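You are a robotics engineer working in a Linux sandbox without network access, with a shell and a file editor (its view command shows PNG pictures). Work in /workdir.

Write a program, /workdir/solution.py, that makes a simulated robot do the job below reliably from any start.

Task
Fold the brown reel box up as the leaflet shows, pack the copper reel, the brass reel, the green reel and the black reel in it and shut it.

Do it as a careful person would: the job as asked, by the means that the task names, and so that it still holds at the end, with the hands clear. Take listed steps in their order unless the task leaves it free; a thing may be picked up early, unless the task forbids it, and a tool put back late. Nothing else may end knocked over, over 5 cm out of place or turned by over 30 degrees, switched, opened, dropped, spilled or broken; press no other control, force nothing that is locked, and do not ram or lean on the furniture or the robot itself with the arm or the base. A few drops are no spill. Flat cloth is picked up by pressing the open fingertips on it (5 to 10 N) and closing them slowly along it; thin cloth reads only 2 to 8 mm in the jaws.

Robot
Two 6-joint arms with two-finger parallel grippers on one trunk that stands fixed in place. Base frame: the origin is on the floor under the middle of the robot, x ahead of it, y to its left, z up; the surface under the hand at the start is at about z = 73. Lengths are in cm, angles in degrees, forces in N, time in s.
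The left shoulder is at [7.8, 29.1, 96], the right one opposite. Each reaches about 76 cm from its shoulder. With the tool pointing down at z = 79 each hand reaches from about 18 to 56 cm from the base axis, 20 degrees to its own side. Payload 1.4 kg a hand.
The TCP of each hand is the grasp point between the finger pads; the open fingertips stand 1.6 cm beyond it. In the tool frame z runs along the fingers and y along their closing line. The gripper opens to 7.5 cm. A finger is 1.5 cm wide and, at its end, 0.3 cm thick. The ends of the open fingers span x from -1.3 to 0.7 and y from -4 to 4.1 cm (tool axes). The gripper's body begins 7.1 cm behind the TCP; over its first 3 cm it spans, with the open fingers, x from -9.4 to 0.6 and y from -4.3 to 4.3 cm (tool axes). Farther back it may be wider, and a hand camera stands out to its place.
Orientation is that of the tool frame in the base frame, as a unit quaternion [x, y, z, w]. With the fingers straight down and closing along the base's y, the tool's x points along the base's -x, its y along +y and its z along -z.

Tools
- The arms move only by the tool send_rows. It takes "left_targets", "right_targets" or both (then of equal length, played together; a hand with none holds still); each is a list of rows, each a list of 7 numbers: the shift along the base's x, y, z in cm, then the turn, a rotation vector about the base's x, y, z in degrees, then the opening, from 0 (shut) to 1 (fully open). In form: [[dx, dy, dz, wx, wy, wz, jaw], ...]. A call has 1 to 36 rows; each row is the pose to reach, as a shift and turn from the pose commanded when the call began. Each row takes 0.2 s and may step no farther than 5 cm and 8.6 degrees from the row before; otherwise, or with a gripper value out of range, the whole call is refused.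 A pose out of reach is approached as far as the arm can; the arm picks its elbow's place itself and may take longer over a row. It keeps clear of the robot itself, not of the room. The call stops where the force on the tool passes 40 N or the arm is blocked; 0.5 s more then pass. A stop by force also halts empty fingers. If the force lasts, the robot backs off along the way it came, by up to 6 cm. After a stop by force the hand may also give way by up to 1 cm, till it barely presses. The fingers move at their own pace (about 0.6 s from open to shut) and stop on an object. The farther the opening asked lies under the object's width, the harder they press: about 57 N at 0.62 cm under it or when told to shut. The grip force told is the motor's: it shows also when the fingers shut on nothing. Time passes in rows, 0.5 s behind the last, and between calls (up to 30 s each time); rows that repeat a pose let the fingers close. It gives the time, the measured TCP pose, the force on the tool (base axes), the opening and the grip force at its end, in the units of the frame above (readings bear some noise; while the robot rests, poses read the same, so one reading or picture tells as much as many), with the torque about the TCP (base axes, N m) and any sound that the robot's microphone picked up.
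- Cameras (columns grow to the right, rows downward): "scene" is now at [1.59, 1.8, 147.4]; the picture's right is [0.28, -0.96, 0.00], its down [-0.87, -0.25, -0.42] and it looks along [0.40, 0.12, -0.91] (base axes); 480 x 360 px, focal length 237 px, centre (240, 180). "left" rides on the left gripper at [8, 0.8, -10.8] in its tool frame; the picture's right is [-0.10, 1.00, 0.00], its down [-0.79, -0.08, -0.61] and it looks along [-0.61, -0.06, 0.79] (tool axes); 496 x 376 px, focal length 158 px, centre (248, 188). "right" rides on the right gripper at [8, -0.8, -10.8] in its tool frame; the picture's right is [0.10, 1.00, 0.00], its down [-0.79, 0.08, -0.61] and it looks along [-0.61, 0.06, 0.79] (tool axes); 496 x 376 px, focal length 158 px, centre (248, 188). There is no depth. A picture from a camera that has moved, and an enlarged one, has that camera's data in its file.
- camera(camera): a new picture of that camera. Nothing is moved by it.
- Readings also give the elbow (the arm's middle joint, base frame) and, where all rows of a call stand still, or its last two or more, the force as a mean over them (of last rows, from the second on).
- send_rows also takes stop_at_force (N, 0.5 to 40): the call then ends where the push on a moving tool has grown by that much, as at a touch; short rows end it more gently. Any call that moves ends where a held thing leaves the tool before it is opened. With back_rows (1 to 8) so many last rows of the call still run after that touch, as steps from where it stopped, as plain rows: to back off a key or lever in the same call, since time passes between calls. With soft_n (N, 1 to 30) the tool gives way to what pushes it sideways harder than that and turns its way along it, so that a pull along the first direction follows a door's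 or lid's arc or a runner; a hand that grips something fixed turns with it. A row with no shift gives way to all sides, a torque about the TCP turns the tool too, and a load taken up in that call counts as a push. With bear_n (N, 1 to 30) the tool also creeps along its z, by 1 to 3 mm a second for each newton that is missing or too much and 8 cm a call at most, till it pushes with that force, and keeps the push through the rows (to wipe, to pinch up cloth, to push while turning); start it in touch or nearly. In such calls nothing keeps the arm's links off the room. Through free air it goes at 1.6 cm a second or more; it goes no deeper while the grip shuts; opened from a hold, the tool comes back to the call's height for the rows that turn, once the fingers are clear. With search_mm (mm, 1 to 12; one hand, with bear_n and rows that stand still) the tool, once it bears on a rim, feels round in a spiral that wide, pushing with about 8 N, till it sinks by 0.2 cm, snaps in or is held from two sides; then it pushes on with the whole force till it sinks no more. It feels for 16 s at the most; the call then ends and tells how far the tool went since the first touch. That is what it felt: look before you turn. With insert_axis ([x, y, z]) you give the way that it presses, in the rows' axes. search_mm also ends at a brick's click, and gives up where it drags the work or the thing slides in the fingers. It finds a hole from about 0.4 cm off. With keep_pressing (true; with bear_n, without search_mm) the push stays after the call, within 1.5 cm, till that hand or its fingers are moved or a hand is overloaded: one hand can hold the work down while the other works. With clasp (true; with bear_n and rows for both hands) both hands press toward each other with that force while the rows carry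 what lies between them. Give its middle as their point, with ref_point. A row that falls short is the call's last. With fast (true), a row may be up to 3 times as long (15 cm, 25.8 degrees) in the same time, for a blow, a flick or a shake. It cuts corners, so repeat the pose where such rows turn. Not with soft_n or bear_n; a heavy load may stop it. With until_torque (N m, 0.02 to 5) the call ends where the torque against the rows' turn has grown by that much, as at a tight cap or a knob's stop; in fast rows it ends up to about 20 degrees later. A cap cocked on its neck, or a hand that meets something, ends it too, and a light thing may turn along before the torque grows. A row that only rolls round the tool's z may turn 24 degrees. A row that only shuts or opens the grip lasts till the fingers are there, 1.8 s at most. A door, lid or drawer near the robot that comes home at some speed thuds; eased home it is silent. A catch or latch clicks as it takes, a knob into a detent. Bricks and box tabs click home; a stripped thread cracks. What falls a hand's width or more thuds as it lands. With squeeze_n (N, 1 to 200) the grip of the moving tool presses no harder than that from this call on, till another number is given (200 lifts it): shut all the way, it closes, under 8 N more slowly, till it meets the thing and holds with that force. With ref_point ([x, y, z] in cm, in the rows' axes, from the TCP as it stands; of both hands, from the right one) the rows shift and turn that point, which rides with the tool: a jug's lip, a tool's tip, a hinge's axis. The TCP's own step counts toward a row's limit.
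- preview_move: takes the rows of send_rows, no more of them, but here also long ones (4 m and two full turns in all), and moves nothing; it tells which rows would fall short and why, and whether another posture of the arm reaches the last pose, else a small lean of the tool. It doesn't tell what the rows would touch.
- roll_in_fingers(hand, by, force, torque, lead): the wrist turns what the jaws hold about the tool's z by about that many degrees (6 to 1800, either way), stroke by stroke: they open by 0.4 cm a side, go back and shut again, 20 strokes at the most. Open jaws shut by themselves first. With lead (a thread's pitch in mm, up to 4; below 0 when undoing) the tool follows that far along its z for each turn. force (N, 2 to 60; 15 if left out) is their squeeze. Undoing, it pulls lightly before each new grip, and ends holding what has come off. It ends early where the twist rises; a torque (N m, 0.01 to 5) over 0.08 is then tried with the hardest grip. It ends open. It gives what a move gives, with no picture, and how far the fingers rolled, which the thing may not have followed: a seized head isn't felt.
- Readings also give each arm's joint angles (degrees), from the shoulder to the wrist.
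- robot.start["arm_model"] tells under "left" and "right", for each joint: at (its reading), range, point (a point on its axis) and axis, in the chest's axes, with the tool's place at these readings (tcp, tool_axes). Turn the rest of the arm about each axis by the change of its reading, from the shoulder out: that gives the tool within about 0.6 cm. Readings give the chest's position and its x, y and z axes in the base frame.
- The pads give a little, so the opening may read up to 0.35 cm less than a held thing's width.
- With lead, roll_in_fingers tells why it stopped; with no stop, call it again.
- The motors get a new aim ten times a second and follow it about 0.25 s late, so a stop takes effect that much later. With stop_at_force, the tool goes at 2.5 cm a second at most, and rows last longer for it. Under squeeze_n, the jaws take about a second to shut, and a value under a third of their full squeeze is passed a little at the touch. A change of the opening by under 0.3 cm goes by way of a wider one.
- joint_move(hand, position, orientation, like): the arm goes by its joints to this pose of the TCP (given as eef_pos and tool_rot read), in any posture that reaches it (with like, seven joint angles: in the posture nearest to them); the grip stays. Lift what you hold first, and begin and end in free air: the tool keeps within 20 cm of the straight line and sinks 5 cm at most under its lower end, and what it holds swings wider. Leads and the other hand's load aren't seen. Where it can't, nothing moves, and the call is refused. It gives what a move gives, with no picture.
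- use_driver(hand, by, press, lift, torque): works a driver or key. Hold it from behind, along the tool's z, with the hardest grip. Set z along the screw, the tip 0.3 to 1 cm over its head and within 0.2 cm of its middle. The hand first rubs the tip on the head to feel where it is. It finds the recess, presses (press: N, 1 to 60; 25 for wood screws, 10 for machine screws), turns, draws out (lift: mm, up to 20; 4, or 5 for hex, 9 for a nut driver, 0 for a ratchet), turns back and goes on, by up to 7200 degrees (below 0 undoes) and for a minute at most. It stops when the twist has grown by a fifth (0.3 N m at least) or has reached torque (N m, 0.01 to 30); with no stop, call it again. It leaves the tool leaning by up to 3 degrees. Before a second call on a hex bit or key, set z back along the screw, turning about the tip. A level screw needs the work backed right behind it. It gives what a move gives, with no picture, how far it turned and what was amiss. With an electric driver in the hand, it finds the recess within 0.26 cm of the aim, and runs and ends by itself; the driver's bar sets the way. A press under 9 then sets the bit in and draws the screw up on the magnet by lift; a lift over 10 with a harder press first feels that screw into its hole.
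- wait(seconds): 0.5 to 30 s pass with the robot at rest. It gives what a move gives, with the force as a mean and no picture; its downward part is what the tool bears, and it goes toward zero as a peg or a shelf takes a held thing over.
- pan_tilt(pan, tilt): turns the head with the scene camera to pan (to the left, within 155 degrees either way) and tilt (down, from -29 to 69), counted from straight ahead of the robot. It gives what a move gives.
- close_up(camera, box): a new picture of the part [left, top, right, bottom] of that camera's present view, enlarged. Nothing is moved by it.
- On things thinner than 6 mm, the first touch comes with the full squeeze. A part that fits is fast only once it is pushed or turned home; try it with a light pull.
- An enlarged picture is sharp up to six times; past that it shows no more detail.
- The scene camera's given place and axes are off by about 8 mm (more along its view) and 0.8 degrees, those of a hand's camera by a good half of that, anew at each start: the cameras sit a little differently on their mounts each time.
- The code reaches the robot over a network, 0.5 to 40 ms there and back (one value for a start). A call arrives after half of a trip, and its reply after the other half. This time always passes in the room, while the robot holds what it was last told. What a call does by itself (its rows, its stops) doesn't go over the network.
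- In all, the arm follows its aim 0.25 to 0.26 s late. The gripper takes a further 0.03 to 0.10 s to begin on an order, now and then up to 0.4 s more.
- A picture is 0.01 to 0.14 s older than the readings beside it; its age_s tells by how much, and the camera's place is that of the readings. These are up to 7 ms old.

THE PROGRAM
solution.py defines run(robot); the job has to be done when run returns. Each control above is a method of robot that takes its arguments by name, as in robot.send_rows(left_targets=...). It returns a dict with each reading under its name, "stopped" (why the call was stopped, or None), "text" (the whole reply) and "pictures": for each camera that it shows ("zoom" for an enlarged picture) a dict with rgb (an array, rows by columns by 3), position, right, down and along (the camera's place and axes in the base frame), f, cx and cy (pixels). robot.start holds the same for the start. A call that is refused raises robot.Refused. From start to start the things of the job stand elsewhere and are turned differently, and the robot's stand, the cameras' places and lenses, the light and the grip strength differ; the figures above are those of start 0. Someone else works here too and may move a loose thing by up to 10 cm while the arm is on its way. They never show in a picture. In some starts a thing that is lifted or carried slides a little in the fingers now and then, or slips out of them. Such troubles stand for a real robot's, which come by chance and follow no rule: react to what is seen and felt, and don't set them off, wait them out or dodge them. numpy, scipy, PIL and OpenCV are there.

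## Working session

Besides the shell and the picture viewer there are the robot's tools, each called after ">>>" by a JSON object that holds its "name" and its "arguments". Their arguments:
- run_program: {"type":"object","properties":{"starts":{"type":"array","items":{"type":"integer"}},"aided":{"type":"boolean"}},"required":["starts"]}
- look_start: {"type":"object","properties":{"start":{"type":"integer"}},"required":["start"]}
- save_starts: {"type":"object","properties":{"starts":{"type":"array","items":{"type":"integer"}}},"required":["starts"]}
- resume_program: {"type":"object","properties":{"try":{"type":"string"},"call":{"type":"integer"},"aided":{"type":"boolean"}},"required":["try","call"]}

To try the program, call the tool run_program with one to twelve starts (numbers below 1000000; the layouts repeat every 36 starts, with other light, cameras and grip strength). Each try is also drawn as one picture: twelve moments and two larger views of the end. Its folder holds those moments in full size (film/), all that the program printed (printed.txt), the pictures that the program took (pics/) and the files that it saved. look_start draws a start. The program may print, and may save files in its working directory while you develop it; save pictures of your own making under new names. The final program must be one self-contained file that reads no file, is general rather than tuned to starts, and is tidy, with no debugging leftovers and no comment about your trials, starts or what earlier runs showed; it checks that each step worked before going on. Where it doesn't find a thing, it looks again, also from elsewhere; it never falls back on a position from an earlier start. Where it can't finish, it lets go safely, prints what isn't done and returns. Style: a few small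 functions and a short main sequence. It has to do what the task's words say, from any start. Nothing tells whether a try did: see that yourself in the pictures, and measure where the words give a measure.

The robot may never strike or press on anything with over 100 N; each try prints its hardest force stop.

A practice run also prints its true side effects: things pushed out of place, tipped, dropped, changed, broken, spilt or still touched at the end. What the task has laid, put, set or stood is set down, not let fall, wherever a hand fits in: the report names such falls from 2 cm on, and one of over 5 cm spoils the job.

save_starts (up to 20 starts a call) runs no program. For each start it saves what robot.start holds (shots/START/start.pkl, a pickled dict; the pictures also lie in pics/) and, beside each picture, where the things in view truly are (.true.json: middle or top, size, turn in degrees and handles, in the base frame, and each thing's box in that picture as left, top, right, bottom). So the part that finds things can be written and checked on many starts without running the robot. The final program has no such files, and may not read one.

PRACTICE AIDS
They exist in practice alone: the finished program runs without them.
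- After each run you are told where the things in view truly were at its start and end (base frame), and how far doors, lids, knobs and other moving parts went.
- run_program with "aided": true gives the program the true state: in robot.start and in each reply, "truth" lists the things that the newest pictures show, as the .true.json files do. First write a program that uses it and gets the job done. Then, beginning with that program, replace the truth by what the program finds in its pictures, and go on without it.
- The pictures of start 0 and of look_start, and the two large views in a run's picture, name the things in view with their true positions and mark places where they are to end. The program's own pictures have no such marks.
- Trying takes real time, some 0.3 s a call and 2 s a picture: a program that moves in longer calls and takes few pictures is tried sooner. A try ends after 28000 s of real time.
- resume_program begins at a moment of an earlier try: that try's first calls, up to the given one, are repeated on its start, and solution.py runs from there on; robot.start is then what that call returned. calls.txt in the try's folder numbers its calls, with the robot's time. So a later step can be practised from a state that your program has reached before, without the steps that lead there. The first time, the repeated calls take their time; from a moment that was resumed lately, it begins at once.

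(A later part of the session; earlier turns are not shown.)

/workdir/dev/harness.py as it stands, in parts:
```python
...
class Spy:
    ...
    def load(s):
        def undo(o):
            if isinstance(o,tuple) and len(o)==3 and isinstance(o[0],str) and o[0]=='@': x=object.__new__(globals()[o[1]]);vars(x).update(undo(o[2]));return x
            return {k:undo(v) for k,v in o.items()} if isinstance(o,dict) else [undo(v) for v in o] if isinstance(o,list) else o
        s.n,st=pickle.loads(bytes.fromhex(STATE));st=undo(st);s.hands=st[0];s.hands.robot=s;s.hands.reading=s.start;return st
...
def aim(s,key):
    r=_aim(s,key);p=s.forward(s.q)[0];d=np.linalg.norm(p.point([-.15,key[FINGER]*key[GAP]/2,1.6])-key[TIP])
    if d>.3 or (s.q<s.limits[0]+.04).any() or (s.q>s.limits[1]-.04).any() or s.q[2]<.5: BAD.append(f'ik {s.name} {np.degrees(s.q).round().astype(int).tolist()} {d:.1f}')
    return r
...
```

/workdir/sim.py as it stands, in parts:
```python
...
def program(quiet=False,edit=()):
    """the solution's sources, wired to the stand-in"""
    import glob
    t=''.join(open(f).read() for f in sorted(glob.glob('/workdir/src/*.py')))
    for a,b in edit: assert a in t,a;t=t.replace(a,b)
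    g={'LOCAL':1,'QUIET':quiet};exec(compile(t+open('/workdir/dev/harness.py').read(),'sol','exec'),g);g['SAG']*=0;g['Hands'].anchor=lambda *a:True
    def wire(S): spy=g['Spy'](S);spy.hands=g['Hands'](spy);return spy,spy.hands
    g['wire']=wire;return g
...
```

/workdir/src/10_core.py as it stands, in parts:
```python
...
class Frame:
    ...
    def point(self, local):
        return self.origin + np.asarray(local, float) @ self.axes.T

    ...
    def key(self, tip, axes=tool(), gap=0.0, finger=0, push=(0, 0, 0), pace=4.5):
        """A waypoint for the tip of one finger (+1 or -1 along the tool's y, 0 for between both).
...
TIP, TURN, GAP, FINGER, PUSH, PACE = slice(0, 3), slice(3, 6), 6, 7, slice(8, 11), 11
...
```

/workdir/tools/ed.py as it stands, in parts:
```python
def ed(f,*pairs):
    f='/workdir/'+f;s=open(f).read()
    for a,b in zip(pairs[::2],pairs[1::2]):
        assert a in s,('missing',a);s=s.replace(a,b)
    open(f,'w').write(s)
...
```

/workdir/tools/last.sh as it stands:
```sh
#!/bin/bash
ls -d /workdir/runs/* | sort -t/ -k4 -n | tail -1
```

```bash
cd /workdir; cat /tmp/first.txt; echo; cut -c1-200 $(tools/last.sh)/log.txt
```

```text
0:okt70!ik!r_cam,plate-0.1 | 1:okt50!ik | 2:okt70!ik | 3:okt63!ik | 4:okt75!ik | 5:okt76!ik | 6:okt68!ik | 7:okt77!ik | 8:okt69!ik | 9:FAIL['1:the box does not slide into ', '1:the box does not slide into ', '1:the box does not slide into ']t174!ik | 10:okt69!ik | 11:okt53 | 12:ok['1:the box does not slide into ']t138!ik | 13:okt64!ik | 14:okt78!ik | 15:okt88!ik!l_cam,plate0.1 | 16:okt82!ik | 17:okt56!ik | 18:okt75!ik | 19:okt62 | 20:FAIL['1:there is no room for the bla', '1:there is no room for the bla', '1:there is no room for the bla']t30!ik | 21:okt85!ik | 22:ok['1:the box does not slide into ']t112!ik | 23:okt60!ik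 | 24:okt56!ik | 25:okt93 | 26:okt54!ik | 27:okt74 | 28:okt72 | 29:okt69!ik | 30:okt58 | 31:okt65!ik | 32:okt54!ik | 33:okt76!ik | 34:okt66 | 35:okt70!ik | 
#3 withdraw t=4 box(38.1,4.8,0.0;-6/0) |l F1 w7.49 |r e-0.4,-0.3,0.1 F5 w7.50 !!ik right [-37, 15, 101, 64, 90, -37] 0.5 
   reels co(19.8,-11.7,0.0):? br(21.8,30.1,0.0):1.5 gr(32.0,-16.0,0.0):2.0 bl(53.9,26.8,0.0):1.5
#6 measure t=8 |l F2 w7.49 |r F1 w7.50 !!ik right [30, 13, 117, 39, 91, 35] 0.5 
#9 measure t=10 |l F0 w7.49 |r F3 w7.50 !!ik right [11, 48, 80, 56, 46, 0] 0.5 
#12 measure t=14 |l F2 w7.49 |r F3 w7.50 !!ik right [41, 13, 138, 2, 102, -47] 0.5 
#15 measure t=16 |l F2 w7.49 |r F1 w7.50 !!ik right [23, 23, 139, -19, 76, -100] 0.5 
#18 measure t=18 |l F1 w7.49 |r F2 w7.50 !!ik right [24, 24, 104, 56, 75, -107] 0.5 
#21 withdraw t=27 |l F1 w7.49 |r F4 w7.50 !!ik right [-37, 15, 100, 65, 90, -37] 0.3 
   reels co(19.8,-11.7,0.0):0.5 br(21.8,30.1,0.0):0.1 gr(32.0,-16.0,0.0):0.4 bl(53.9,26.8,0.0):0.2
   see measure [0.96] err -0.2,0.0,-0.2
== 1 (call 23) 
   see place_box [0.96] err -0.2,0.0,-0.2
#25 withdraw t=29 |l F2 w7.49 |r F2 w7.50 !!ik right [-37, 15, 100, 65, 90, -37] 0.3 
   reels co(19.8,-11.7,0.0):0.5 br(21.8,30.1,0.0):0.1 gr(32.0,-16.0,0.0):0.4 bl(53.9,26.8,0.0):0.2
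#27 pick_reel t=32 |r F2 w7.20 !!ik right [38, 26, 121, 49, 78, 36] 0.3 
#29 pick_reel t=36 |r F2 w4.74/56 !!ik right [38, 31, 123, 42, 78, 37] 0.3 
#30 set_aside t=38 |r e0.2,-0.4,-0.4 F2 w4.74/56 !!ik right [6, 41, 104, 54, 83, 20] 0.3 
#31 put_reel t=39 |r e0.0,-0.4,-0.0 F3 w4.74/56 !!ik right [6, 46, 105, 48, 83, 20] 0.3 
#32 put_reel t=42 |r e-0.1,-0.4,-0.0 F2 w5.51 !!ik right [6, 36, 103, 60, 83, 20] 0.3 
#34 withdraw t=45 |l F2 w7.49 |r F3 w7.51 !!ik right [-37, 15, 100, 65, 90, -37] 0.3 
   reels co(32.8,-24.0,0.0):0.3 br(21.8,30.1,0.0):0.1 gr(32.0,-16.0,0.0):0.4 bl(53.9,26.8,0.0):0.2
   see place_box [0.96] err -0.2,0.0,-0.2
#37 slide_box t=52 box(34.2,4.0,0.1;-3/0) |l F1 w0.02 |r F1 w0.00 !!ik right [31, 30, 104, 42, 83, 32] 0.3 
   see place_box [1.] err -0.2,0.1,-0.3
#39 start_side t=57 box(34.2,4.5,0.0;-3/0) |l F19 w6.15/15 |r F1 w7.48 !!ik left [25, 36, 116, 27, 88, 21] 0.6 
#40 start_side t=60 LS=33 |l F14 w5.55/2 !!ik left [37, 47, 97, 50, 110, 36] 0.6 
#41 start_side t=61 LS=11 |l e-0.1,0.4,0.2 F4 w4.33 !!ik left [33, 42, 105, 41, 102, 31] 0.6 
#42 start_side t=62 box(34.2,4.2,0.0;-3/0) |l F3 w7.17 !!ik left [26, 31, 113, 36, 90, 22] 0.6 
   see fold_side [1.] err -0.2,0.0,-0.5 LS=11/11
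#45 raise_side t=67 box(34.3,4.6,0.0;-4/0) |l F4 w0.00 |r e-0.2,-0.3,0.4 F19 w1.92 !!ik right [38, 40, 116, 8, 72, 45] 0.3 
#46 raise_side t=70 LS=141 LF=-11 LB=-11 |l e-0.1,1.2,0.2 F16 w0.00 !!ik left [29, 30, 120, 20, 81, 27] 0.6 
#47 raise_side(w) t=76 LS=146 LF=-26 LB=-26 
#48 raise_side t=78 LS=84 LF=-10 LB=-10 |l F2 w0.00 !!ik left [19, 23, 124, 25, 80, 16] 0.6 
#49 withdraw t=81 box(34.3,5.1,0.0;-4/0) |l F2 w7.48 |r e-0.0,-0.4,0.2 F1 w7.46 !!ik right [0, 1, 116, 63, 90, 0] 0.3 
   see fold_side [1.   1.   0.74] err -0.2,0.0,-0.3 LS=85/84
== 2 (call 50) LS=84 LF=-10 LB=-10
   see place_box [1.] err -0.2,0.0,-0.3
#52 slide_box t=87 box(33.8,4.3,0.0;-3/0) |l F1 w0.02 |r F1 w0.02 !!ik right [37, 33, 100, 38, 78, 38] 0.3 
   see place_box [1.] err -0.2,0.1,-0.4
#54 start_side t=92 box(33.8,3.9,0.0;-3/0) |l F1 w7.48 |r F21 w5.97/14 !!ik right [36, 40, 108, 31, 88, 40] 0.3 
#55 start_side t=95 RS=5 |r F17 w4.35 !!ik right [46, 57, 77, 64, 105, 52] 0.3 
#56 start_side t=96 |r e-0.1,-0.4,0.1 F3 w4.33 !!ik right [43, 49, 90, 51, 100, 47] 0.3 
#57 start_side t=98 box(33.8,4.2,0.0;-3/0) |r F3 w7.41 !!ik right [37, 36, 105, 40, 90, 41] 0.3 
   see fold_side [1.] err -0.2,0.1,-0.5 RS=7/5
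#60 raise_side t=102 box(33.8,3.7,0.0;-3/0) LS=74 |l e0.1,0.4,0.4 F22 w2.00 |r F2 w0.02 !!ik left [27, 35, 124, 11, 67, 25] 0.6 
#61 raise_side t=106 RS=140 RF=-10 RB=-10 |r e-0.3,-1.6,-0.0 F15 w0.02 !!ik right [41, 36, 111, 22, 85, 45] 0.3 
#62 raise_side(w) t=111 RS=144 RF=-21 RB=-21 
#63 raise_side t=113 RS=83 RF=-7 RB=-7 |r F2 w0.02 !!ik right [33, 25, 121, 23, 83, 37] 0.3 
#64 withdraw t=116 box(33.8,3.2,0.0;-3/0) |l F3 w7.47 |r F1 w7.51 !!ik right [0, 1, 116, 63, 90, 0] 0.3 
   see fold_side [0.73 0.74 0.54] err -0.2,0.6,-1.0 RS=79/83
== 3 (call 65) LS=74 LF=-10 LB=-10 RS=83 RF=-7 RB=-7
   see place_box [0.75] err -0.2,0.6,-1.1
#67 fold_ears t=120 |r e-0.7,-0.5,-0.1 F19 w0.00 !!ik right [38, 39, 117, 6, 72, 45] 0.3 
   see fold_ears [0.68 0.79] err -0.2,0.7,-1.0
#70 roll_ear t=127 box(34.0,3.6,0.0;-5/0) LS=86 LF=41 |l e0.2,-1.2,0.7 F7 w0.21/57 !!ik left [31, 25, 129, 41, 59, -118] 0.7 
#71 roll_ear t=131 LF=142 |l e0.6,-0.8,0.8 F4 w0.22/57 !!ik left [36, 13, 153, -20, 85, -4] 0.6 
#72 roll_ear(w) t=133 
#73 roll_ear t=134 LS=80 LF=77 |l F1 w3.03 !!ik left [31, 6, 143, 11, 61, -52] 0.6 
   see fold_ears [0.94] err -0.2,0.1,-0.1
#75 roll_ear t=140 LS=88 LB=0 |l F1 w0.19/57 !!ik left [23, 51, 79, 49, 88, 19] 0.6 
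#76 roll_ear t=145 box(33.9,3.9,0.1;-3/0) LB=151 |l F4 w0.19/57 !!ik left [36, 30, 117, 32, 88, -118] 0.7 
#77 roll_ear(w) t=150 
#78 roll_ear t=153 LS=80 LB=88 |l e0.0,0.4,0.0 F3 w3.01 !!ik left [37, 38, 92, 49, 88, -63] 0.6 
#79 withdraw t=158 |l F2 w7.51 |r F2 w7.48 !!ik right [0, 1, 116, 63, 90, 0] 0.3 
== 4 (call 79) LS=80 LF=77 LB=88 RS=83 RF=-7 RB=-7
   see place_box [0.77] err -0.2,0.3,-1.3
#81 fold_ears t=161 |l e-0.8,0.2,0.0 F19 w0.02 !!ik left [27, 36, 123, 11, 67, 25] 0.6 
   see fold_ears [0.83] err -0.2,0.5,-1.6
#83 roll_ear t=166 box(34.0,3.6,0.0;-2/0) RS=86 RF=40 |r F6 w0.22/57 !!ik right [45, 28, 123, 29, 56, -93] 0.3 
#84 roll_ear t=170 box(33.5,3.3,0.1;-6/1) RF=140 |r e-0.0,-0.4,0.0 F4 w0.22/57 !!ik right [52, 21, 139, -14, 99, 17] 0.3 
#85 roll_ear(w) t=172 
#86 roll_ear t=174 RS=78 RF=76 |r F1 w3.00 !!ik right [48, 13, 136, 1, 72, -28] 0.3 
   see fold_ears [1.] err -0.3,0.0,-0.1
#88 roll_ear t=180 RS=88 RB=0 |r F2 w0.20/57 !!ik right [29, 52, 78, 49, 88, 35] 0.3 
#89 roll_ear t=185 RB=154 |r F5 w0.20/57 !!ik right [46, 36, 107, 36, 89, -101] 0.3 
#90 roll_ear(w) t=190 
#91 roll_ear t=193 RS=80 RB=90 |r e0.1,-0.4,0.0 F4 w3.01 !!ik right [43, 45, 80, 54, 89, -46] 0.3 
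#92 withdraw t=197 |l F2 w7.48 |r F3 w7.51 !!ik right [0, 1, 116, 63, 90, 0] 0.3 
== 5 (call 92) LS=80 LF=77 LB=88 RS=80 RF=76 RB=90
   see place_box [0.94] err -0.2,0.3,-0.3
#94 withdraw t=199 |l F4 w7.48 |r F3 w7.51 !!ik right [-37, 15, 100, 65, 90, -37] 0.3 
   reels co(32.8,-24.0,0.0):0.3 br(21.8,30.1,0.0):0.1 gr(32.0,-16.0,0.0):0.4 bl(53.9,26.8,0.0):0.2
#96 pick_reel t=202 |r F2 w7.20 !!ik right [32, 8, 139, 14, 101, 30] 0.3 
#98 pick_reel t=206 |r F3 w4.66/56 !!ik right [32, 14, 141, 7, 101, 30] 0.3 
#99 set_aside t=207 |r e-0.4,-0.1,-0.3 F3 w4.66/56 !!ik right [22, 25, 125, 10, 98, 20] 0.3 
#100 put_reel t=208 |r F5 w4.66/56 !!ik right [22, 31, 126, 3, 98, 20] 0.3 
#101 put_reel t=211 |r F3 w5.48 !!ik right [22, 19, 122, 19, 98, 20] 0.3 
#103 withdraw t=214 |l F1 w7.48 |r F4 w7.30 !!ik right [-37, 15, 100, 65, 90, -37] 0.3 
   reels co(32.8,-24.0,0.0):0.3 br(21.8,30.1,0.0):0.1 gr(40.3,-17.6,0.0):0.4 bl(53.9,26.8,0.0):0.2
   see place_box [0.93] err -0.2,0.2,-0.3
#106 slide_box t=221 box(33.4,2.8,0.0;-6/0) RB=84 |l F3 w0.02 |r F2 w0.00 !!ik right [36, 32, 102, 37, 78, 37] 0.3 
   see place_box [1.] err -0.1,0.2,0.7
#108 slide_box t=225 RB=82 |l F1 w0.02 |r F3 w0.00 !!ik right [36, 32, 102, 37, 78, 37] 0.3 
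   see place_box [0.95] err -0.1,0.2,-0.1
#110 slide_box t=229 |l F2 w0.02 |r F2 w0.00 !!ik right [36, 32, 102, 37, 78, 37] 0.3 
   see place_box [0.95] err -0.1,0.2,-0.1
#112 slide_box t=234 |l F2 w0.02 |r F1 w0.00 !!ik right [36, 32, 102, 37, 78, 37] 0.3 
   see place_box [0.94] err -0.1,0.1,-0.4
#114 slide_box t=238 |l e0.1,-0.2,0.4 F1 w0.02 |r F4 w0.00 !!ik right [36, 32, 102, 37, 78, 37] 0.3 
   see place_box [0.95] err -0.1,0.2,0.0
#116 tip_tray t=242 LS=82 |l F3 w0.20/57 |r F2 w0.00 !!ik right [35, -18, 137, 48, 75, -48] 0.3 
#117 tip_tray t=244 box(35.5,2.8,4.8;-5/45) BW=45 |l F7 w0.20/58 !!ik left [21, 66, 57, 78, 77, 18] 0.6 
   see fold_front [0.93 0.53 0.51] err -2.1,0.3,-0.8 BW=44/45 tip=45
#119 lift_front t=247 |r F1 w0.00 !!ik right [68, 1, 127, 22, 91, -17] 0.3 
#120 lift_front t=251 box(33.8,2.8,0.1;-3/0) RS=77 LS=90 RF=86 LF=89 FW=76 WT=7 IW=6 BW=19 |l e-0.4,-0.1,-0.1 F13 w0.20/57 |r e0.6,-0.1,0.2 F1 w0.00 !!ik right [61, 11, 132, 7, 88, -24] 0.3 
#121 roll_front t=254 RS=89 RF=90 FW=90 WT=76 IW=91 BW=17 |r e1.7,-0.8,0.6 F15 w1.62/49 !!ik right [52, 28, 128, -1, 75, -30] 0.3 
#122 roll_front t=256 box(34.2,2.9,0.1;-4/0) WT=70 IW=109 |l F2 w0.22/57 !!ik left [33, 27, 125, 8, 100, 27] 0.6 
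#123 roll_front t=258 WT=72 |l F2 w2.52 !!ik left [35, 15, 126, 20, 101, 28] 0.6 
   see fold_front [0.93] err -0.0,-0.0,-0.6 BW=18/17
#126 press_front t=260 IW=107 |r e0.0,-0.2,0.6 F6 w0.92/11 !!ik right [51, 29, 127, 1, 74, -31] 0.3 
#127 press_front t=263 WT=80 IW=100 |l e0.0,0.4,0.1 F17 w0.00 >>heard: click, click !!ik left [27, 28, 119, 33, 63, -2] 0.6 
#128 press_front t=264 WT=82 IW=99 |l e-0.0,0.5,-0.2 F30 w0.00 !!ik left [27, 28, 119, 33, 63, -2] 0.6 
#129 press_front t=265 |r e0.0,-0.1,0.5 F6 w0.84/58 !!ik right [51, 29, 127, 1, 74, -31] 0.3 
#130 press_front t=267 |l F1 w0.00 !!ik left [27, 23, 116, 40, 63, -2] 0.6 
== 6 (call 130) LS=90 LF=90 LB=87 RS=89 RF=90 RB=81 BW=17 FW=90 WT=82 IW=98
#131 hold_front t=267 box(32.1,3.6,0.4;0/2) |r e0.7,0.5,0.7 F4 w0.84/57 !!ik right [54, 26, 132, -1, 74, -33] 0.3 
   see hold_front [0.99] err 0.0,-0.1,-0.1 BW=19/17
#133 raise_back t=273 box(31.4,3.8,0.3;3/2) LB=90 LID=31 LW=4 |l F4 w0.00 !!ik left [3, 25, 122, 30, 36, 4] 0.6 
#134 raise_back(w) t=276 
#135 raise_back t=278 RB=90 BW=43 LW=2 |l F4 w0.00 !!ik left [-5, 53, 76, 58, 36, -9] 0.6 
   see raise_back [0.97 0.98] err 0.1,0.0,-0.4 BW=51/43 LID=6/31
#137 grip_panel t=282 LID=17 FL=36 |l F2 w0.20/57 !!ik left [18, 26, 92, 40, 53, -64] 0.6 
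#138 fold_flap t=285 FL=48 |l F2 w5.04 !!ik left [16, 37, 82, 34, 54, -67] 0.6 
== 7 (call 138) LS=90 LF=90 LB=90 RS=89 RF=90 RB=90 BW=43 FW=90 WT=82 IW=99 LID=17 LW=1 FL=48
#139 hold_front t=286 box(31.5,4.2,0.0;0/0) |r e0.3,0.2,0.5 F10 w0.84/57 !!ik right [55, 27, 130, -1, 74, -32] 0.3 
   see hold_front [0.91] err -0.2,-0.1,0.3 BW=8/43 LID=8/17 FL=52/48
#141 grip_panel t=290 LB=88 LID=7 LW=38 |l F2 w0.21/57 !!ik left [1, 46, 133, -58, 49, 34] 0.6 
#142 fold_wing t=293 BW=0 LID=-2 LW=123 |l e0.2,-0.3,0.4 F5 w0.21/57 !!ik left [37, 57, 77, 37, 132, 25] 0.6 
#143 fold_wing t=296 LID=0 LW=167 |l e-0.2,0.5,0.1 F13 w2.98 !!ik left [32, 48, 93, 15, 110, 27] 0.6 
#144 fold_wing(w) t=297 
#145 fold_wing t=301 box(31.9,3.9,0.1;-3/0) BW=14 |l F1 w7.49 !!ik left [0, 0, 117, 62, 90, 0] 0.6 
   see fold_wing [0.99 0.99 0.8 ] err -0.0,-0.0,-0.1 BW=10/14 LID=13/0 FL=48/48 LW=92/167
== 8 (call 146) LS=90 LF=90 LB=88 RS=89 RF=90 RB=90 BW=14 FW=90 WT=82 IW=99 LID=0 LW=167 FL=48
#147 withdraw t=303 |r F3 w2.85 !!ik right [52, 14, 132, 11, 73, -35] 0.3 
#149 withdraw t=308 LW=92 |l F2 w7.49 |r F1 w7.55 !!ik right [0, 1, 116, 63, 90, 0] 0.3 
   see hold_front [0.97] err -0.1,0.1,-0.3 BW=4/13 LID=20/0 FL=47/48
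#151 hold_front t=313 |l e-0.4,0.0,-0.1 F3 w0.85/57 !!ik left [44, 20, 142, -1, 69, -46] 0.6 
#152 hold_front t=314 box(31.2,4.1,0.1;1/0) |l F2 w0.85/57 !!ik left [46, 19, 144, -4, 71, -40] 0.6 
   see hold_front [0.98] err 0.1,0.1,-1.2 BW=2/13 LID=23/0 FL=46/48
#154 grip_panel t=317 LID=16 RW=36 |r e0.8,-0.3,1.1 F2 w0.18/57 !!ik right [15, 51, 134, -78, 62, 39] 0.3 
#155 fold_wing t=321 BW=3 LID=-5 RW=122 |r e0.8,0.5,0.8 F5 w0.18/57 !!ik right [44, 75, 40, 62, 133, 34] 0.3 
#156 fold_wing t=323 box(30.9,4.1,0.1;1/0) BW=-0 LID=0 RW=172 |r F11 w3.00 !!ik right [40, 59, 73, 28, 113, 34] 0.3 
#157 fold_wing(w) t=324 
#158 fold_wing t=328 box(31.3,4.4,0.1;2/0) BW=14 |r F1 w7.34 !!ik right [0, 1, 116, 63, 90, 0] 0.3 
   see fold_wing [0.96 0.77 0.77] err -0.0,0.2,-0.2 BW=3/14 LID=21/0 FL=46/47 RW=94/172
== 9 (call 159) LS=90 LF=90 LB=88 RS=89 RF=90 RB=89 BW=14 FW=90 WT=81 IW=99 LID=0 LW=92 FL=47 RW=172
#160 hold_front t=329 |l F2 w0.85/57 !!ik left [46, 19, 144, -4, 71, -40] 0.6 
   see hold_front [0.96] err 0.0,0.2,-0.2 BW=4/14 LID=19/0 FL=46/47
#162 raise_back t=334 LID=14 FL=46 RW=94 |r F3 w0.00 !!ik right [21, 30, 113, 13, 40, 31] 0.3 
#163 raise_back(w) t=337 
#164 raise_back t=339 LID=5 |r F3 w0.00 !!ik right [11, 50, 82, 36, 37, 15] 0.3 
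   see raise_back [1. 1.] err 0.0,0.2,-0.5 BW=34/14 LID=13/5 FL=49/46
#166 stand_lid t=341 BW=40 |r F3 w7.49 !!ik right [0, 1, 116, 63, 90, 0] 0.3 
#167 hold_front t=342 box(35.8,4.2,0.0;0/0) |l e-0.4,0.3,-0.2 F3 w0.85/56 !!ik left [39, 25, 134, 3, 69, -47] 0.6 
   see hold_front [0.87] err -0.0,0.1,-0.3 BW=32/40 LID=15/5 FL=50/46
#169 withdraw t=344 |l F4 w2.84 !!ik left [35, 12, 134, 17, 67, -52] 0.6 
#171 withdraw t=349 |l F2 w7.50 |r F2 w7.49 !!ik right [0, 1, 116, 63, 90, 0] 0.3 
== 10 (call 171) LS=90 LF=90 LB=88 RS=89 RF=90 RB=90 BW=40 FW=90 WT=80 IW=99 LID=5 LW=92 FL=46 RW=94
#172 withdraw t=351 |l e-0.2,0.5,0.2 F3 w7.50 |r F2 w7.49 !!ik right [-37, 15, 100, 65, 90, -37] 0.3 
   reels co(32.8,-24.0,0.0):0.3 br(21.8,30.1,0.0):0.1 gr(40.3,-17.6,0.0):0.4 bl(53.9,26.8,0.0):0.2
   see pack_reel [0.89] err -0.0,0.0,0.0 BW=35/40 LID=11/5 FL=51/46
#175 pick_reel t=354 |r e-0.5,-0.1,-0.4 F1 w7.18 !!ik right [14, 3, 145, 11, 95, 13] 0.3 
#177 pick_reel t=357 |r e-0.4,-0.1,-0.1 F2 w4.72/56 !!ik right [14, 9, 147, 2, 95, 13] 0.3 
#178 pack_reel t=360 |r e-0.5,-0.1,-0.3 F5 w4.72/56 !!ik right [50, 30, 105, 31, 107, 48] 0.3 
#179 put_reel t=362 |r e-0.4,-0.1,-0.0 F5 w4.72/56 !!ik right [50, 39, 109, 18, 107, 48] 0.3 
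#180 put_reel t=365 |r F2 w5.46 !!ik right [50, 29, 105, 32, 107, 48] 0.3 
#182 withdraw t=369 |l e-0.1,0.6,0.3 F1 w7.50 |r F3 w7.51 !!ik right [-37, 15, 100, 65, 90, -37] 0.3 
   reels co(33.8,-0.5,0.3):0.1 br(21.8,30.1,0.0):0.1 gr(40.3,-17.6,0.0):0.4 bl(53.9,26.8,0.0):0.2
== 11 (call 183) LS=90 LF=90 LB=88 RS=88 RF=90 RB=90 BW=40 FW=90 WT=80 IW=99 LID=5 LW=92 FL=46 RW=94
#184 withdraw t=371 |l e-0.1,0.6,0.3 F1 w7.50 |r F2 w7.51 !!ik right [-37, 15, 100, 65, 90, -37] 0.3 
   reels co(33.8,-0.5,0.3):0.1 br(21.8,30.1,0.0):0.1 gr(40.3,-17.6,0.0):0.4 bl(53.9,26.8,0.0):0.2
   see pack_reel [0.89] err -0.0,0.0,-0.0 BW=35/40 LID=9/5 FL=52/46
#187 withdraw t=372 |l e-0.1,0.6,0.3 F1 w7.50 |r F1 w7.51 !!ik right [-37, 15, 100, 65, 90, -37] 0.3 
   reels co(33.8,-0.5,0.3):0.1 br(21.8,30.1,0.0):0.1 gr(40.3,-17.6,0.0):0.4 bl(53.9,26.8,0.0):0.2
#189 pick_reel t=374 |l F2 w7.20 !!ik left [1, 19, 133, 48, 90, 0] 0.6 
#191 pick_reel t=378 |l F3 w4.67/56 !!ik left [0, 25, 134, 41, 90, 0] 0.6 
#192 set_aside t=379 |l F3 w4.67/56 !!ik left [9, 34, 118, 48, 87, 8] 0.6 
#193 put_reel t=381 |l F2 w4.67/56 !!ik left [9, 39, 119, 42, 87, 8] 0.6 
#194 put_reel t=383 |l F1 w5.51 !!ik left [9, 28, 117, 56, 87, 8] 0.6 
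#196 withdraw t=387 |l F1 w7.47 |r F2 w7.51 !!ik right [-37, 15, 100, 65, 90, -37] 0.3 
   reels co(33.8,-0.5,0.3):0.1 br(28.1,25.4,0.0):0.1 gr(40.3,-17.6,0.0):0.4 bl(53.9,26.8,0.0):0.2
   see pack_reel [0.88] err -0.0,0.0,-0.1 BW=36/40 LID=8/5 FL=52/46
#199 pick_reel t=390 |l F2 w7.47 !!ik left [7, -4, 151, 20, 73, -51] 0.6 
#201 pick_reel t=393 |l F3 w4.69/56 !!ik left [6, 2, 154, 10, 72, -51] 0.6 
#202 pack_reel t=397 |l F3 w4.68/56 !!ik left [37, 25, 112, 25, 103, 36] 0.6 
#203 put_reel t=399 |l F3 w4.68/56 !!ik left [37, 35, 116, 11, 103, 36] 0.6 
#204 put_reel t=401 |l F1 w5.49 !!ik left [37, 25, 112, 26, 103, 36] 0.6 
#206 withdraw t=406 |l F3 w7.49 |r F1 w7.51 !!ik right [-37, 15, 100, 65, 90, -37] 0.3 
   reels co(33.8,-0.5,0.3):0.1 br(38.4,8.5,0.3):0.1 gr(40.3,-17.6,0.0):0.4 bl(53.9,26.8,0.0):0.2
== 12 (call 207) LS=90 LF=90 LB=88 RS=88 RF=90 RB=90 BW=40 FW=90 WT=80 IW=99 LID=5 LW=92 FL=46 RW=94
#208 withdraw t=407 |l F3 w7.49 |r F1 w7.51 !!ik right [-37, 15, 100, 65, 90, -37] 0.3 
   reels co(33.8,-0.5,0.3):0.1 br(38.4,8.5,0.3):0.1 gr(40.3,-17.6,0.0):0.4 bl(53.9,26.8,0.0):0.2
   see pack_reel [0.88] err -0.0,0.0,-0.1 BW=36/40 LID=7/5 FL=52/46
#211 pick_reel t=410 |r F1 w7.19 !!ik right [22, 20, 123, 17, 98, 20] 0.3 
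#213 pick_reel t=413 |r e-0.5,-0.1,-0.2 F3 w4.69/56 !!ik right [22, 25, 124, 10, 98, 20] 0.3 
#214 pack_reel t=416 |r e-0.3,-0.3,-0.4 F5 w4.69/56 !!ik right [47, 39, 90, 36, 106, 44] 0.3 
#215 put_reel t=418 |r F4 w4.69/56 !!ik right [47, 47, 94, 24, 106, 44] 0.3 
#216 put_reel t=420 |r F2 w5.48 !!ik right [47, 38, 89, 37, 106, 44] 0.3 
#218 withdraw t=425 |l F1 w7.49 |r F3 w7.30 !!ik right [-37, 15, 100, 65, 90, -37] 0.3 
   reels co(33.8,-0.5,0.3):0.2 br(38.4,8.6,0.3):0.0 gr(38.7,1.6,0.3):0.1 bl(53.9,26.8,0.0):0.2
== 13 (call 219) LS=90 LF=90 LB=88 RS=89 RF=90 RB=90 BW=39 FW=90 WT=80 IW=99 LID=5 LW=92 FL=46 RW=94
#220 withdraw t=426 |l F1 w7.49 |r e-0.3,-0.4,-0.1 F2 w7.30 !!ik right [-37, 15, 100, 65, 90, -37] 0.3 
   reels co(33.8,-0.5,0.3):0.2 br(38.4,8.6,0.3):0.0 gr(38.7,1.6,0.3):0.1 bl(53.9,26.8,0.0):0.2
   see pack_reel [0.87] err -0.0,0.1,-0.1 BW=36/39 LID=8/5 FL=52/46
#223 pick_reel t=430 |l F4 w7.22 !!ik left [5, 41, 90, 28, 92, 4] 0.6 
#225 pick_reel t=433 |l e-0.5,-0.1,-0.5 F3 w4.73/56 !!ik left [5, 43, 92, 23, 92, 4] 0.6 
#226 pack_reel t=437 |l e-0.4,0.1,-0.4 F2 w4.68/55 !!ik left [45, 21, 117, 25, 106, 44] 0.6 
#227 put_reel t=439 |l e0.1,-0.2,0.5 F5 w4.68/55 !!ik left [45, 32, 122, 11, 106, 44] 0.6 
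#228 put_reel t=441 |l F2 w5.48 !!ik left [45, 21, 117, 26, 106, 44] 0.6 
#230 withdraw t=445 |l e-0.5,0.1,-0.0 F2 w7.24 |r e-0.2,-0.5,-0.1 F1 w7.30 !!ik right [-37, 15, 100, 65, 90, -37] 0.3 
   reels co(33.8,-0.5,0.3):0.2 br(38.4,8.6,0.3):0.0 gr(38.7,1.6,0.3):0.1 bl(34.3,6.0,0.3):0.1
== 14 (call 231) LS=90 LF=90 LB=88 RS=89 RF=90 RB=90 BW=39 FW=90 WT=80 IW=99 LID=5 LW=92 FL=46 RW=94
   see shut_lid [0.88] err -0.0,0.1,-0.1 BW=36/39 LID=7/5 FL=53/46
#233 turn_box t=450 |l e-0.2,0.0,-0.4 F3 w0.86/57 !!ik left [52, 37, 106, 37, 90, -37] 0.6 
#234 turn_box t=455 box(36.0,-1.5,0.1;97/0) WT=80 IW=100 |l e-0.6,0.3,-0.4 F5 w0.86/57 !!ik left [49, 66, 51, 64, 90, 57] 0.6 
#235 turn_box t=456 BW=39 |l e0.1,0.3,-0.4 F2 w3.48 !!ik left [49, 63, 43, 75, 90, 57] 0.6 
   see shut_lid [0.97] err -0.1,0.1,-0.2 BW=37/39 LID=7/5
#238 lower_lid t=460 |l F2 w7.35 !!ik left [10, -4, 119, 53, 57, -69] 0.6 
#239 lower_lid t=464 |l F1 w7.35 |r F3 w0.02 !!ik left [-2, 7, 136, 32, 42, -83] 0.6 
#240 lower_lid t=468 BW=90 LID=57 |l e-0.0,-0.5,0.1 F4 w7.35 !!ik left [35, 21, 127, -4, 56, -37] 0.6 
#241 tuck_flap t=471 LB=90 LID=62 FL=48 |r e-0.2,-0.4,-0.4 F3 w4.97 !!ik right [34, 36, 88, 54, 86, 27] 0.3 
#242 tuck_flap t=473 |l F1 w7.35 !!ik left [26, 26, 137, -14, 52, -46] 0.6 
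#243 tuck_flap t=476 BW=84 LID=67 FL=95 |l F3 w7.35 |r F4 w3.55 !!ik left [26, 26, 137, -14, 52, -46] 0.6 
#244 tuck_flap t=478 BW=86 LID=81 FL=94 |r F5 w3.55 !!ik right [21, 36, 108, 25, 52, 18] 0.3 
#245 tuck_flap t=481 BW=88 LID=95 FL=83 |l F1 w7.35 |r e-0.2,-0.1,-0.5 F6 w4.67 !!ik left [26, 26, 137, -14, 52, -46] 0.6 
#246 tuck_flap(w) t=487 
#247 withdraw t=492 |l F1 w7.35 |r F2 w7.50 !!ik right [0, 1, 116, 63, 90, 0] 0.3 
#248 shut_lid(w) t=494 
   see shut_lid [0.8  0.5  0.33] err -0.2,0.1,-0.3 BW=88/88 LID=90/95 FL=90/83
== 15 (call 249) LS=90 LF=90 LB=90 RS=89 RF=90 RB=90 BW=88 FW=90 WT=80 IW=100 LID=95 LW=92 FL=83 RW=94
```

View /workdir/runs/048_start0/film.png

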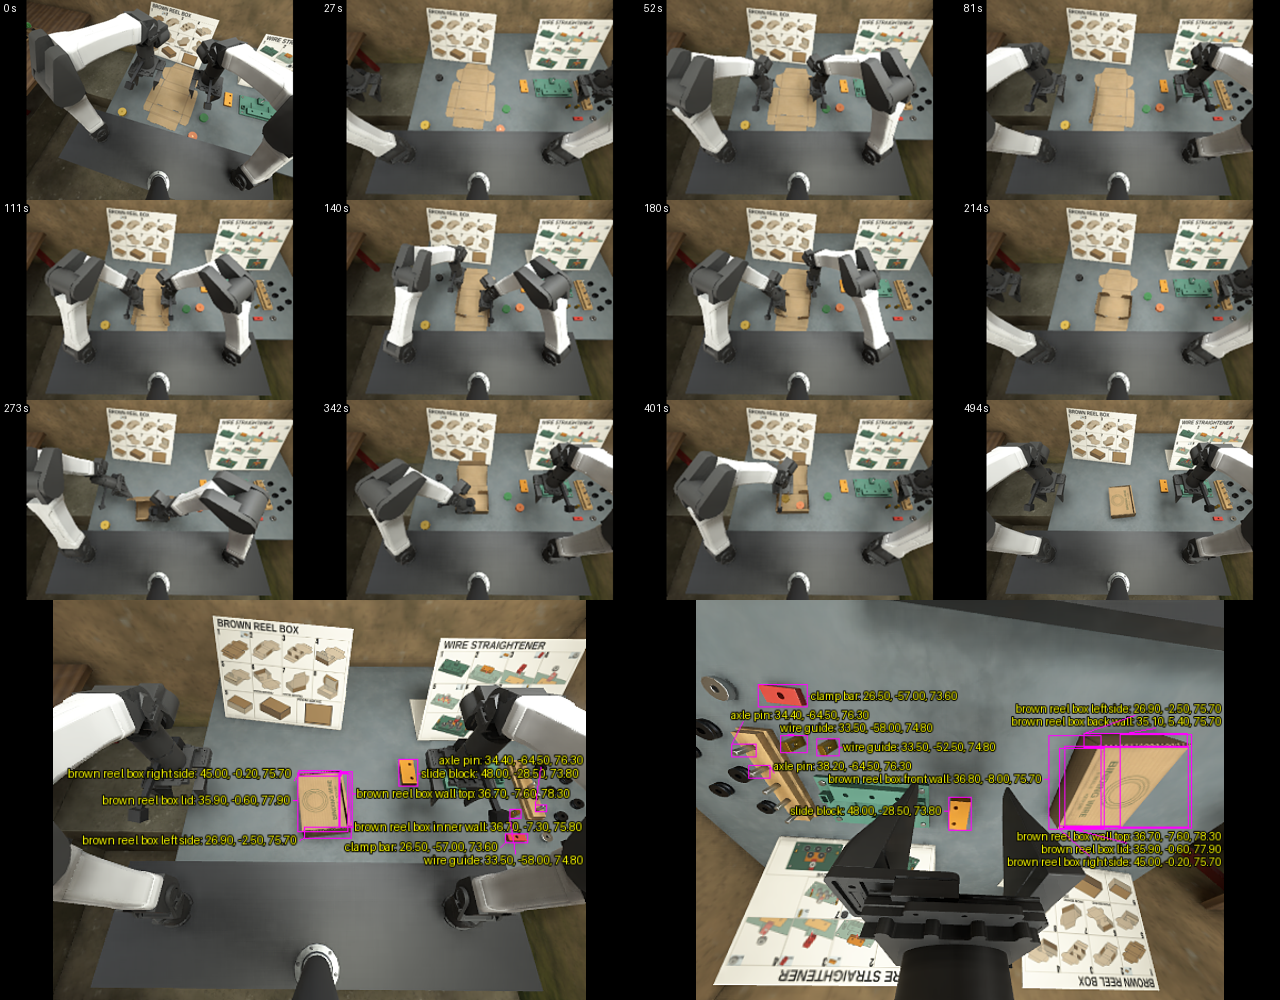

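```bash
cd /workdir; cp -r src /tmp/src_048; PYTHONPATH=tools python3 - <<'E'
from ed import *
ed('dev/harness.py',"p.point([-.15,key[FINGER]*key[GAP]/2,1.6])-key[TIP])","p.point([-.15,key[FINGER]*key[GAP]/2,1.6])+s.shift-key[TIP])")
E
ls runs/048_start0 runs/048_start0/pics | head -30; cat tools/ed.py
```

```text
runs/048_start0:
calls.txt
data.pkl
film
film.png
log.txt
looks.pkl
pics
printed.txt
solution.py

runs/048_start0/pics:
000_left.json
000_left.png
000_right.json
000_right.png
000_scene.json
000_scene.png
002_scene.json
002_scene.png
004_zoom.json
004_zoom.png
005_zoom.json
005_zoom.png
008_left.json
008_left.png
009_right.json
009_right.png
011_left.json
011_left.png
def ed(f,*pairs):
    f='/workdir/'+f;s=open(f).read()
    for a,b in zip(pairs[::2],pairs[1::2]):
        assert a in s,('missing',a);s=s.replace(a,b)
    open(f,'w').write(s)
def fn(f,name,text):
    """replace (or append) a top-level def/class"""
    import re
    f='/workdir/'+f;s=open(f).read();m=re.search(r'^(def|class) %s\b.*?(?=^\S|\Z)'%name,s,re.S|re.M);text=text.strip('\n')+'\n' if text else ''
    s=s[:m.start()]+text+('\n\n' if m.end()<len(s) and text else '')+s[m.end():] if m else s.rstrip('\n')+'\n\n\n'+text
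    open(f,'w').write(s)
def method(f,name,text):
    """replace a method"""
    import re
    f='/workdir/'+f;s=open(f).read();m=re.search(r'^    def %s\b.*?\n(?=\n+ {0,4}\S|\Z)'%name,s,re.S|re.M);assert m,name
    open(f,'w').write(s[:m.start()]+text.strip('\n')+'\n'+s[m.end():])
```

```bash
cd /workdir; for s in 9 22; do python3 loc/full.py $s 0 2; sed -n '/== 1/,$p' /tmp/full.log | grep -v "see\|reels\|withdraw" | cut -c1-170 | head -16; done; python3 loc/full.py 20 0 2;  sed -n '/== 1/,$p' /tmp/full.log | cut -c1-170 | head -6; python3 - <<'E'
import json,glob
for s in range(36):
    T={t['name']:t for f in glob.glob(f'shots/{s}/pics/*.true.json') for t in json.load(open(f))['things']}
    print(s,*[(n[:5],[round(v) for v in T[n]['centre'][:2]]) for n in T if n=='slide block' or 'leaflet' in n and 'box' in n.lower()],end=' | ')
print(list(T))
E
```

```text
9:FAIL['1:the box does not slide into ', '1:the box does not slide into ', '1:the box does not slide into ']t174 27.618513584136963
== 1 (call 23) 
#25 slide_box t=26 box(35.5,3.3,0.0;11/0) |l e0.4,-0.4,-3.4 F2 w-0.05 |r e0.3,0.3,-3.5 F2 w-0.05 RS:r_tipn=21 LS:l_tipp=19 RF:r_tipn=17
#26 slide_box t=27 |l e0.3,-0.4,0.4 F2 w-0.05 |r e0.2,0.3,0.4 F2 w-0.05 
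#29 slide_box t=31 box(34.7,3.7,0.0;8/0) |l e0.4,-0.3,0.4 F2 w-0.05 |r e0.2,0.3,0.4 F2 w-0.05 RS:r_tipn=34 LS:l_tipp=19
#31 slide_box t=34 |l e0.4,-0.2,0.4 F2 w-0.05 |r e0.2,0.3,0.4 F2 w-0.05 RS:r_tipn=15 LS:l_tipp=14
#33 slide_box t=38 box(34.4,3.8,0.0;6/0) |l e0.4,-0.2,0.4 F2 w-0.05 |r e0.2,0.3,0.4 F2 w-0.05 RS:r_tipn=14 LS:l_tipp=14
#35 slide_box t=42 |l e0.4,-0.2,0.4 F2 w-0.05 |r e0.2,0.3,0.4 F2 w-0.05 RS:r_tipn=15 LS:l_tipp=15
#37 slide_box t=46 |l e0.4,-0.2,0.4 F2 w-0.05 |r e0.2,0.3,0.4 F2 w-0.05 RS:r_tipn=14 LS:l_tipp=17
#39 slide_box t=50 |l e0.4,-0.2,0.4 F2 w-0.05 |r e0.2,0.3,0.4 F2 w-0.05 RS:r_tipn=14 LS:l_tipp=14
#41 slide_box t=54 |l e0.4,-0.2,0.4 F2 w-0.05 |r e0.2,0.3,0.4 F2 w-0.05 RS:r_tipn=13 LS:l_tipp=13
#43 slide_box t=58 |l e0.4,-0.2,0.4 F2 w-0.05 |r e0.2,0.3,0.4 F2 w-0.05 RS:r_tipn=13 LS:l_tipp=16
#45 slide_box t=61 |l e0.4,-0.2,0.4 F2 w-0.05 |r e0.1,0.3,0.4 F2 w-0.05 RS:r_tipn=14 LS:l_tipp=14
#47 slide_box t=65 |l e0.4,-0.2,0.4 F2 w-0.05 |r e0.1,0.3,0.4 F2 w-0.05 RS:r_tipn=14 LS:l_tipp=14
#49 slide_box t=69 box(34.2,3.8,0.0;5/0) |l e0.4,-0.2,0.4 F2 w-0.05 |r e0.1,0.3,0.4 F2 w-0.05 RS:r_tipn=13 LS:l_tipp=13
!!! MISSED fold the left side up the box does not slide into place
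#53 slide_box t=77 |l e0.3,-0.5,0.4 F2 w-0.05 |r e0.1,0.3,0.4 F2 w-0.05 RS:r_tipn=13 LS:l_tipp=14
22:ok['1:the box does not slide into ']t112 17.57180905342102
== 1 (call 23) 
#25 slide_box t=26 box(35.1,-4.7,0.0;-10/0) |l e0.3,-0.3,0.5 F1 w-0.05 |r e0.1,0.4,0.3 F3 w-0.05 LS:l_tipp=22 RS:r_tipn=19 LF:l_tipp=2
#27 slide_box t=30 |l e0.2,-0.4,0.6 F1 w-0.05 |r F3 w-0.05 LS:l_tipp=13 RS:r_tipn=19
#29 slide_box t=34 box(34.7,-4.9,0.0;-8/0) |l e0.3,-0.4,0.6 F1 w-0.05 |r F3 w-0.05 LS:l_tipp=34 RS:r_tipn=15
#31 slide_box t=37 |l e0.3,-0.4,0.6 F1 w-0.05 |r F3 w-0.05 LS:l_tipp=25 RS:r_tipn=14
#33 slide_box t=41 box(34.4,-5.0,0.0;-6/0) |l e0.3,-0.4,0.6 F1 w-0.05 |r F3 w-0.05 LS:l_tipp=21 RS:r_tipn=15
#35 slide_box t=45 |l e0.3,-0.4,0.6 F1 w-0.05 |r F3 w-0.05 LS:l_tipp=13 RS:r_tipn=13
#37 slide_box t=49 |l e0.2,-0.4,0.6 F1 w-0.05 |r F3 w-0.05 LS:l_tipp=16 RS:r_tipn=14
#39 slide_box t=53 |l e0.2,-0.4,0.6 F1 w-0.05 |r F3 w-0.05 LS:l_tipp=13 RS:r_tipn=15
#41 slide_box t=57 box(34.2,-5.0,0.0;-5/0) |l e0.2,-0.4,0.6 F1 w-0.05 |r F3 w-0.05 LS:l_tipp=13 RS:r_tipn=13
#43 slide_box t=60 |l e0.2,-0.4,0.6 F1 w-0.05 |r F3 w-0.05 LS:l_tipp=13 RS:r_tipn=13
#45 slide_box t=64 |l e0.2,-0.4,0.6 F1 w-0.05 |r F3 w-0.05 LS:l_tipp=17 RS:r_tipn=14
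#47 slide_box t=68 |l e0.2,-0.4,0.6 F1 w-0.05 |r F3 w-0.05 LS:l_tipp=14 RS:r_tipn=13
!!! MISSED fold the left side up the box does not slide into place
#51 slide_box t=76 |l e0.2,-0.4,0.6 F1 w-0.05 |r e0.1,0.4,0.2 F3 w-0.05 LS:l_tipp=13 RS:r_tipn=18
#53 slide_box t=79 |l e0.2,-0.4,0.6 F1 w-0.05 |r e0.1,0.4,0.2 F3 w-0.05 LS:l_tipp=13 RS:r_tipn=14
20:FAIL['1:there is no room for the bla', '1:there is no room for the bla', '1:there is no room for the bla']t30 13.529196977615356
== 1 (call 23) 
   see place_box [1.] err -0.0,-0.0,-0.0
#25 withdraw t=20 |l e0.0,0.4,0.0 F5 w7.50 |r e0.0,-0.4,-0.0 F3 w7.50 
   reels co(30.2,-41.1,-0.0):0.1 br(26.6,11.9,-0.0):0.1 gr(36.5,-33.5,-0.0):0.1 bl(51.1,7.6,-0.0):0.1
!!! MISSED fold the left side up there is no room for the black reel
#27 withdraw t=22 |l F9 w7.50 |r F5 w7.50 
0 | 1 | 2 ('slide', [48, -48]) | 3 | 4 ('slide', [48, -28]) | 5 ('slide', [53, -48]) | 6 ('slide', [43, -28]) | 7 | 8 ('slide', [53, -44]) | 9 | 10 ('slide', [53, -44]) | 11 | 12 | 13 | 14 | 15 | 16 | 17 | 18 | 19 ('slide', [48, -34]) | 20 | 21 | 22 | 23 | 24 ('slide', [58, -44]) | 25 ('slide', [48, -38]) | 26 | 27 | 28 | 29 | 30 | 31 | 32 | 33 | 34 | 35 | ['brown reel box', 'copper reel', 'brown reel box inside', 'brass reel', 'green reel', 'black reel', 'brown reel box right front ear', 'brown reel box left front ear', 'brown reel box right side', 'brown reel box inner wall', 'brown reel box wall top', 'brown reel box left side', 'brown reel box front wall', 'brown reel box right back ear', 'brown reel box left back ear', 'brown reel box back wall']
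```

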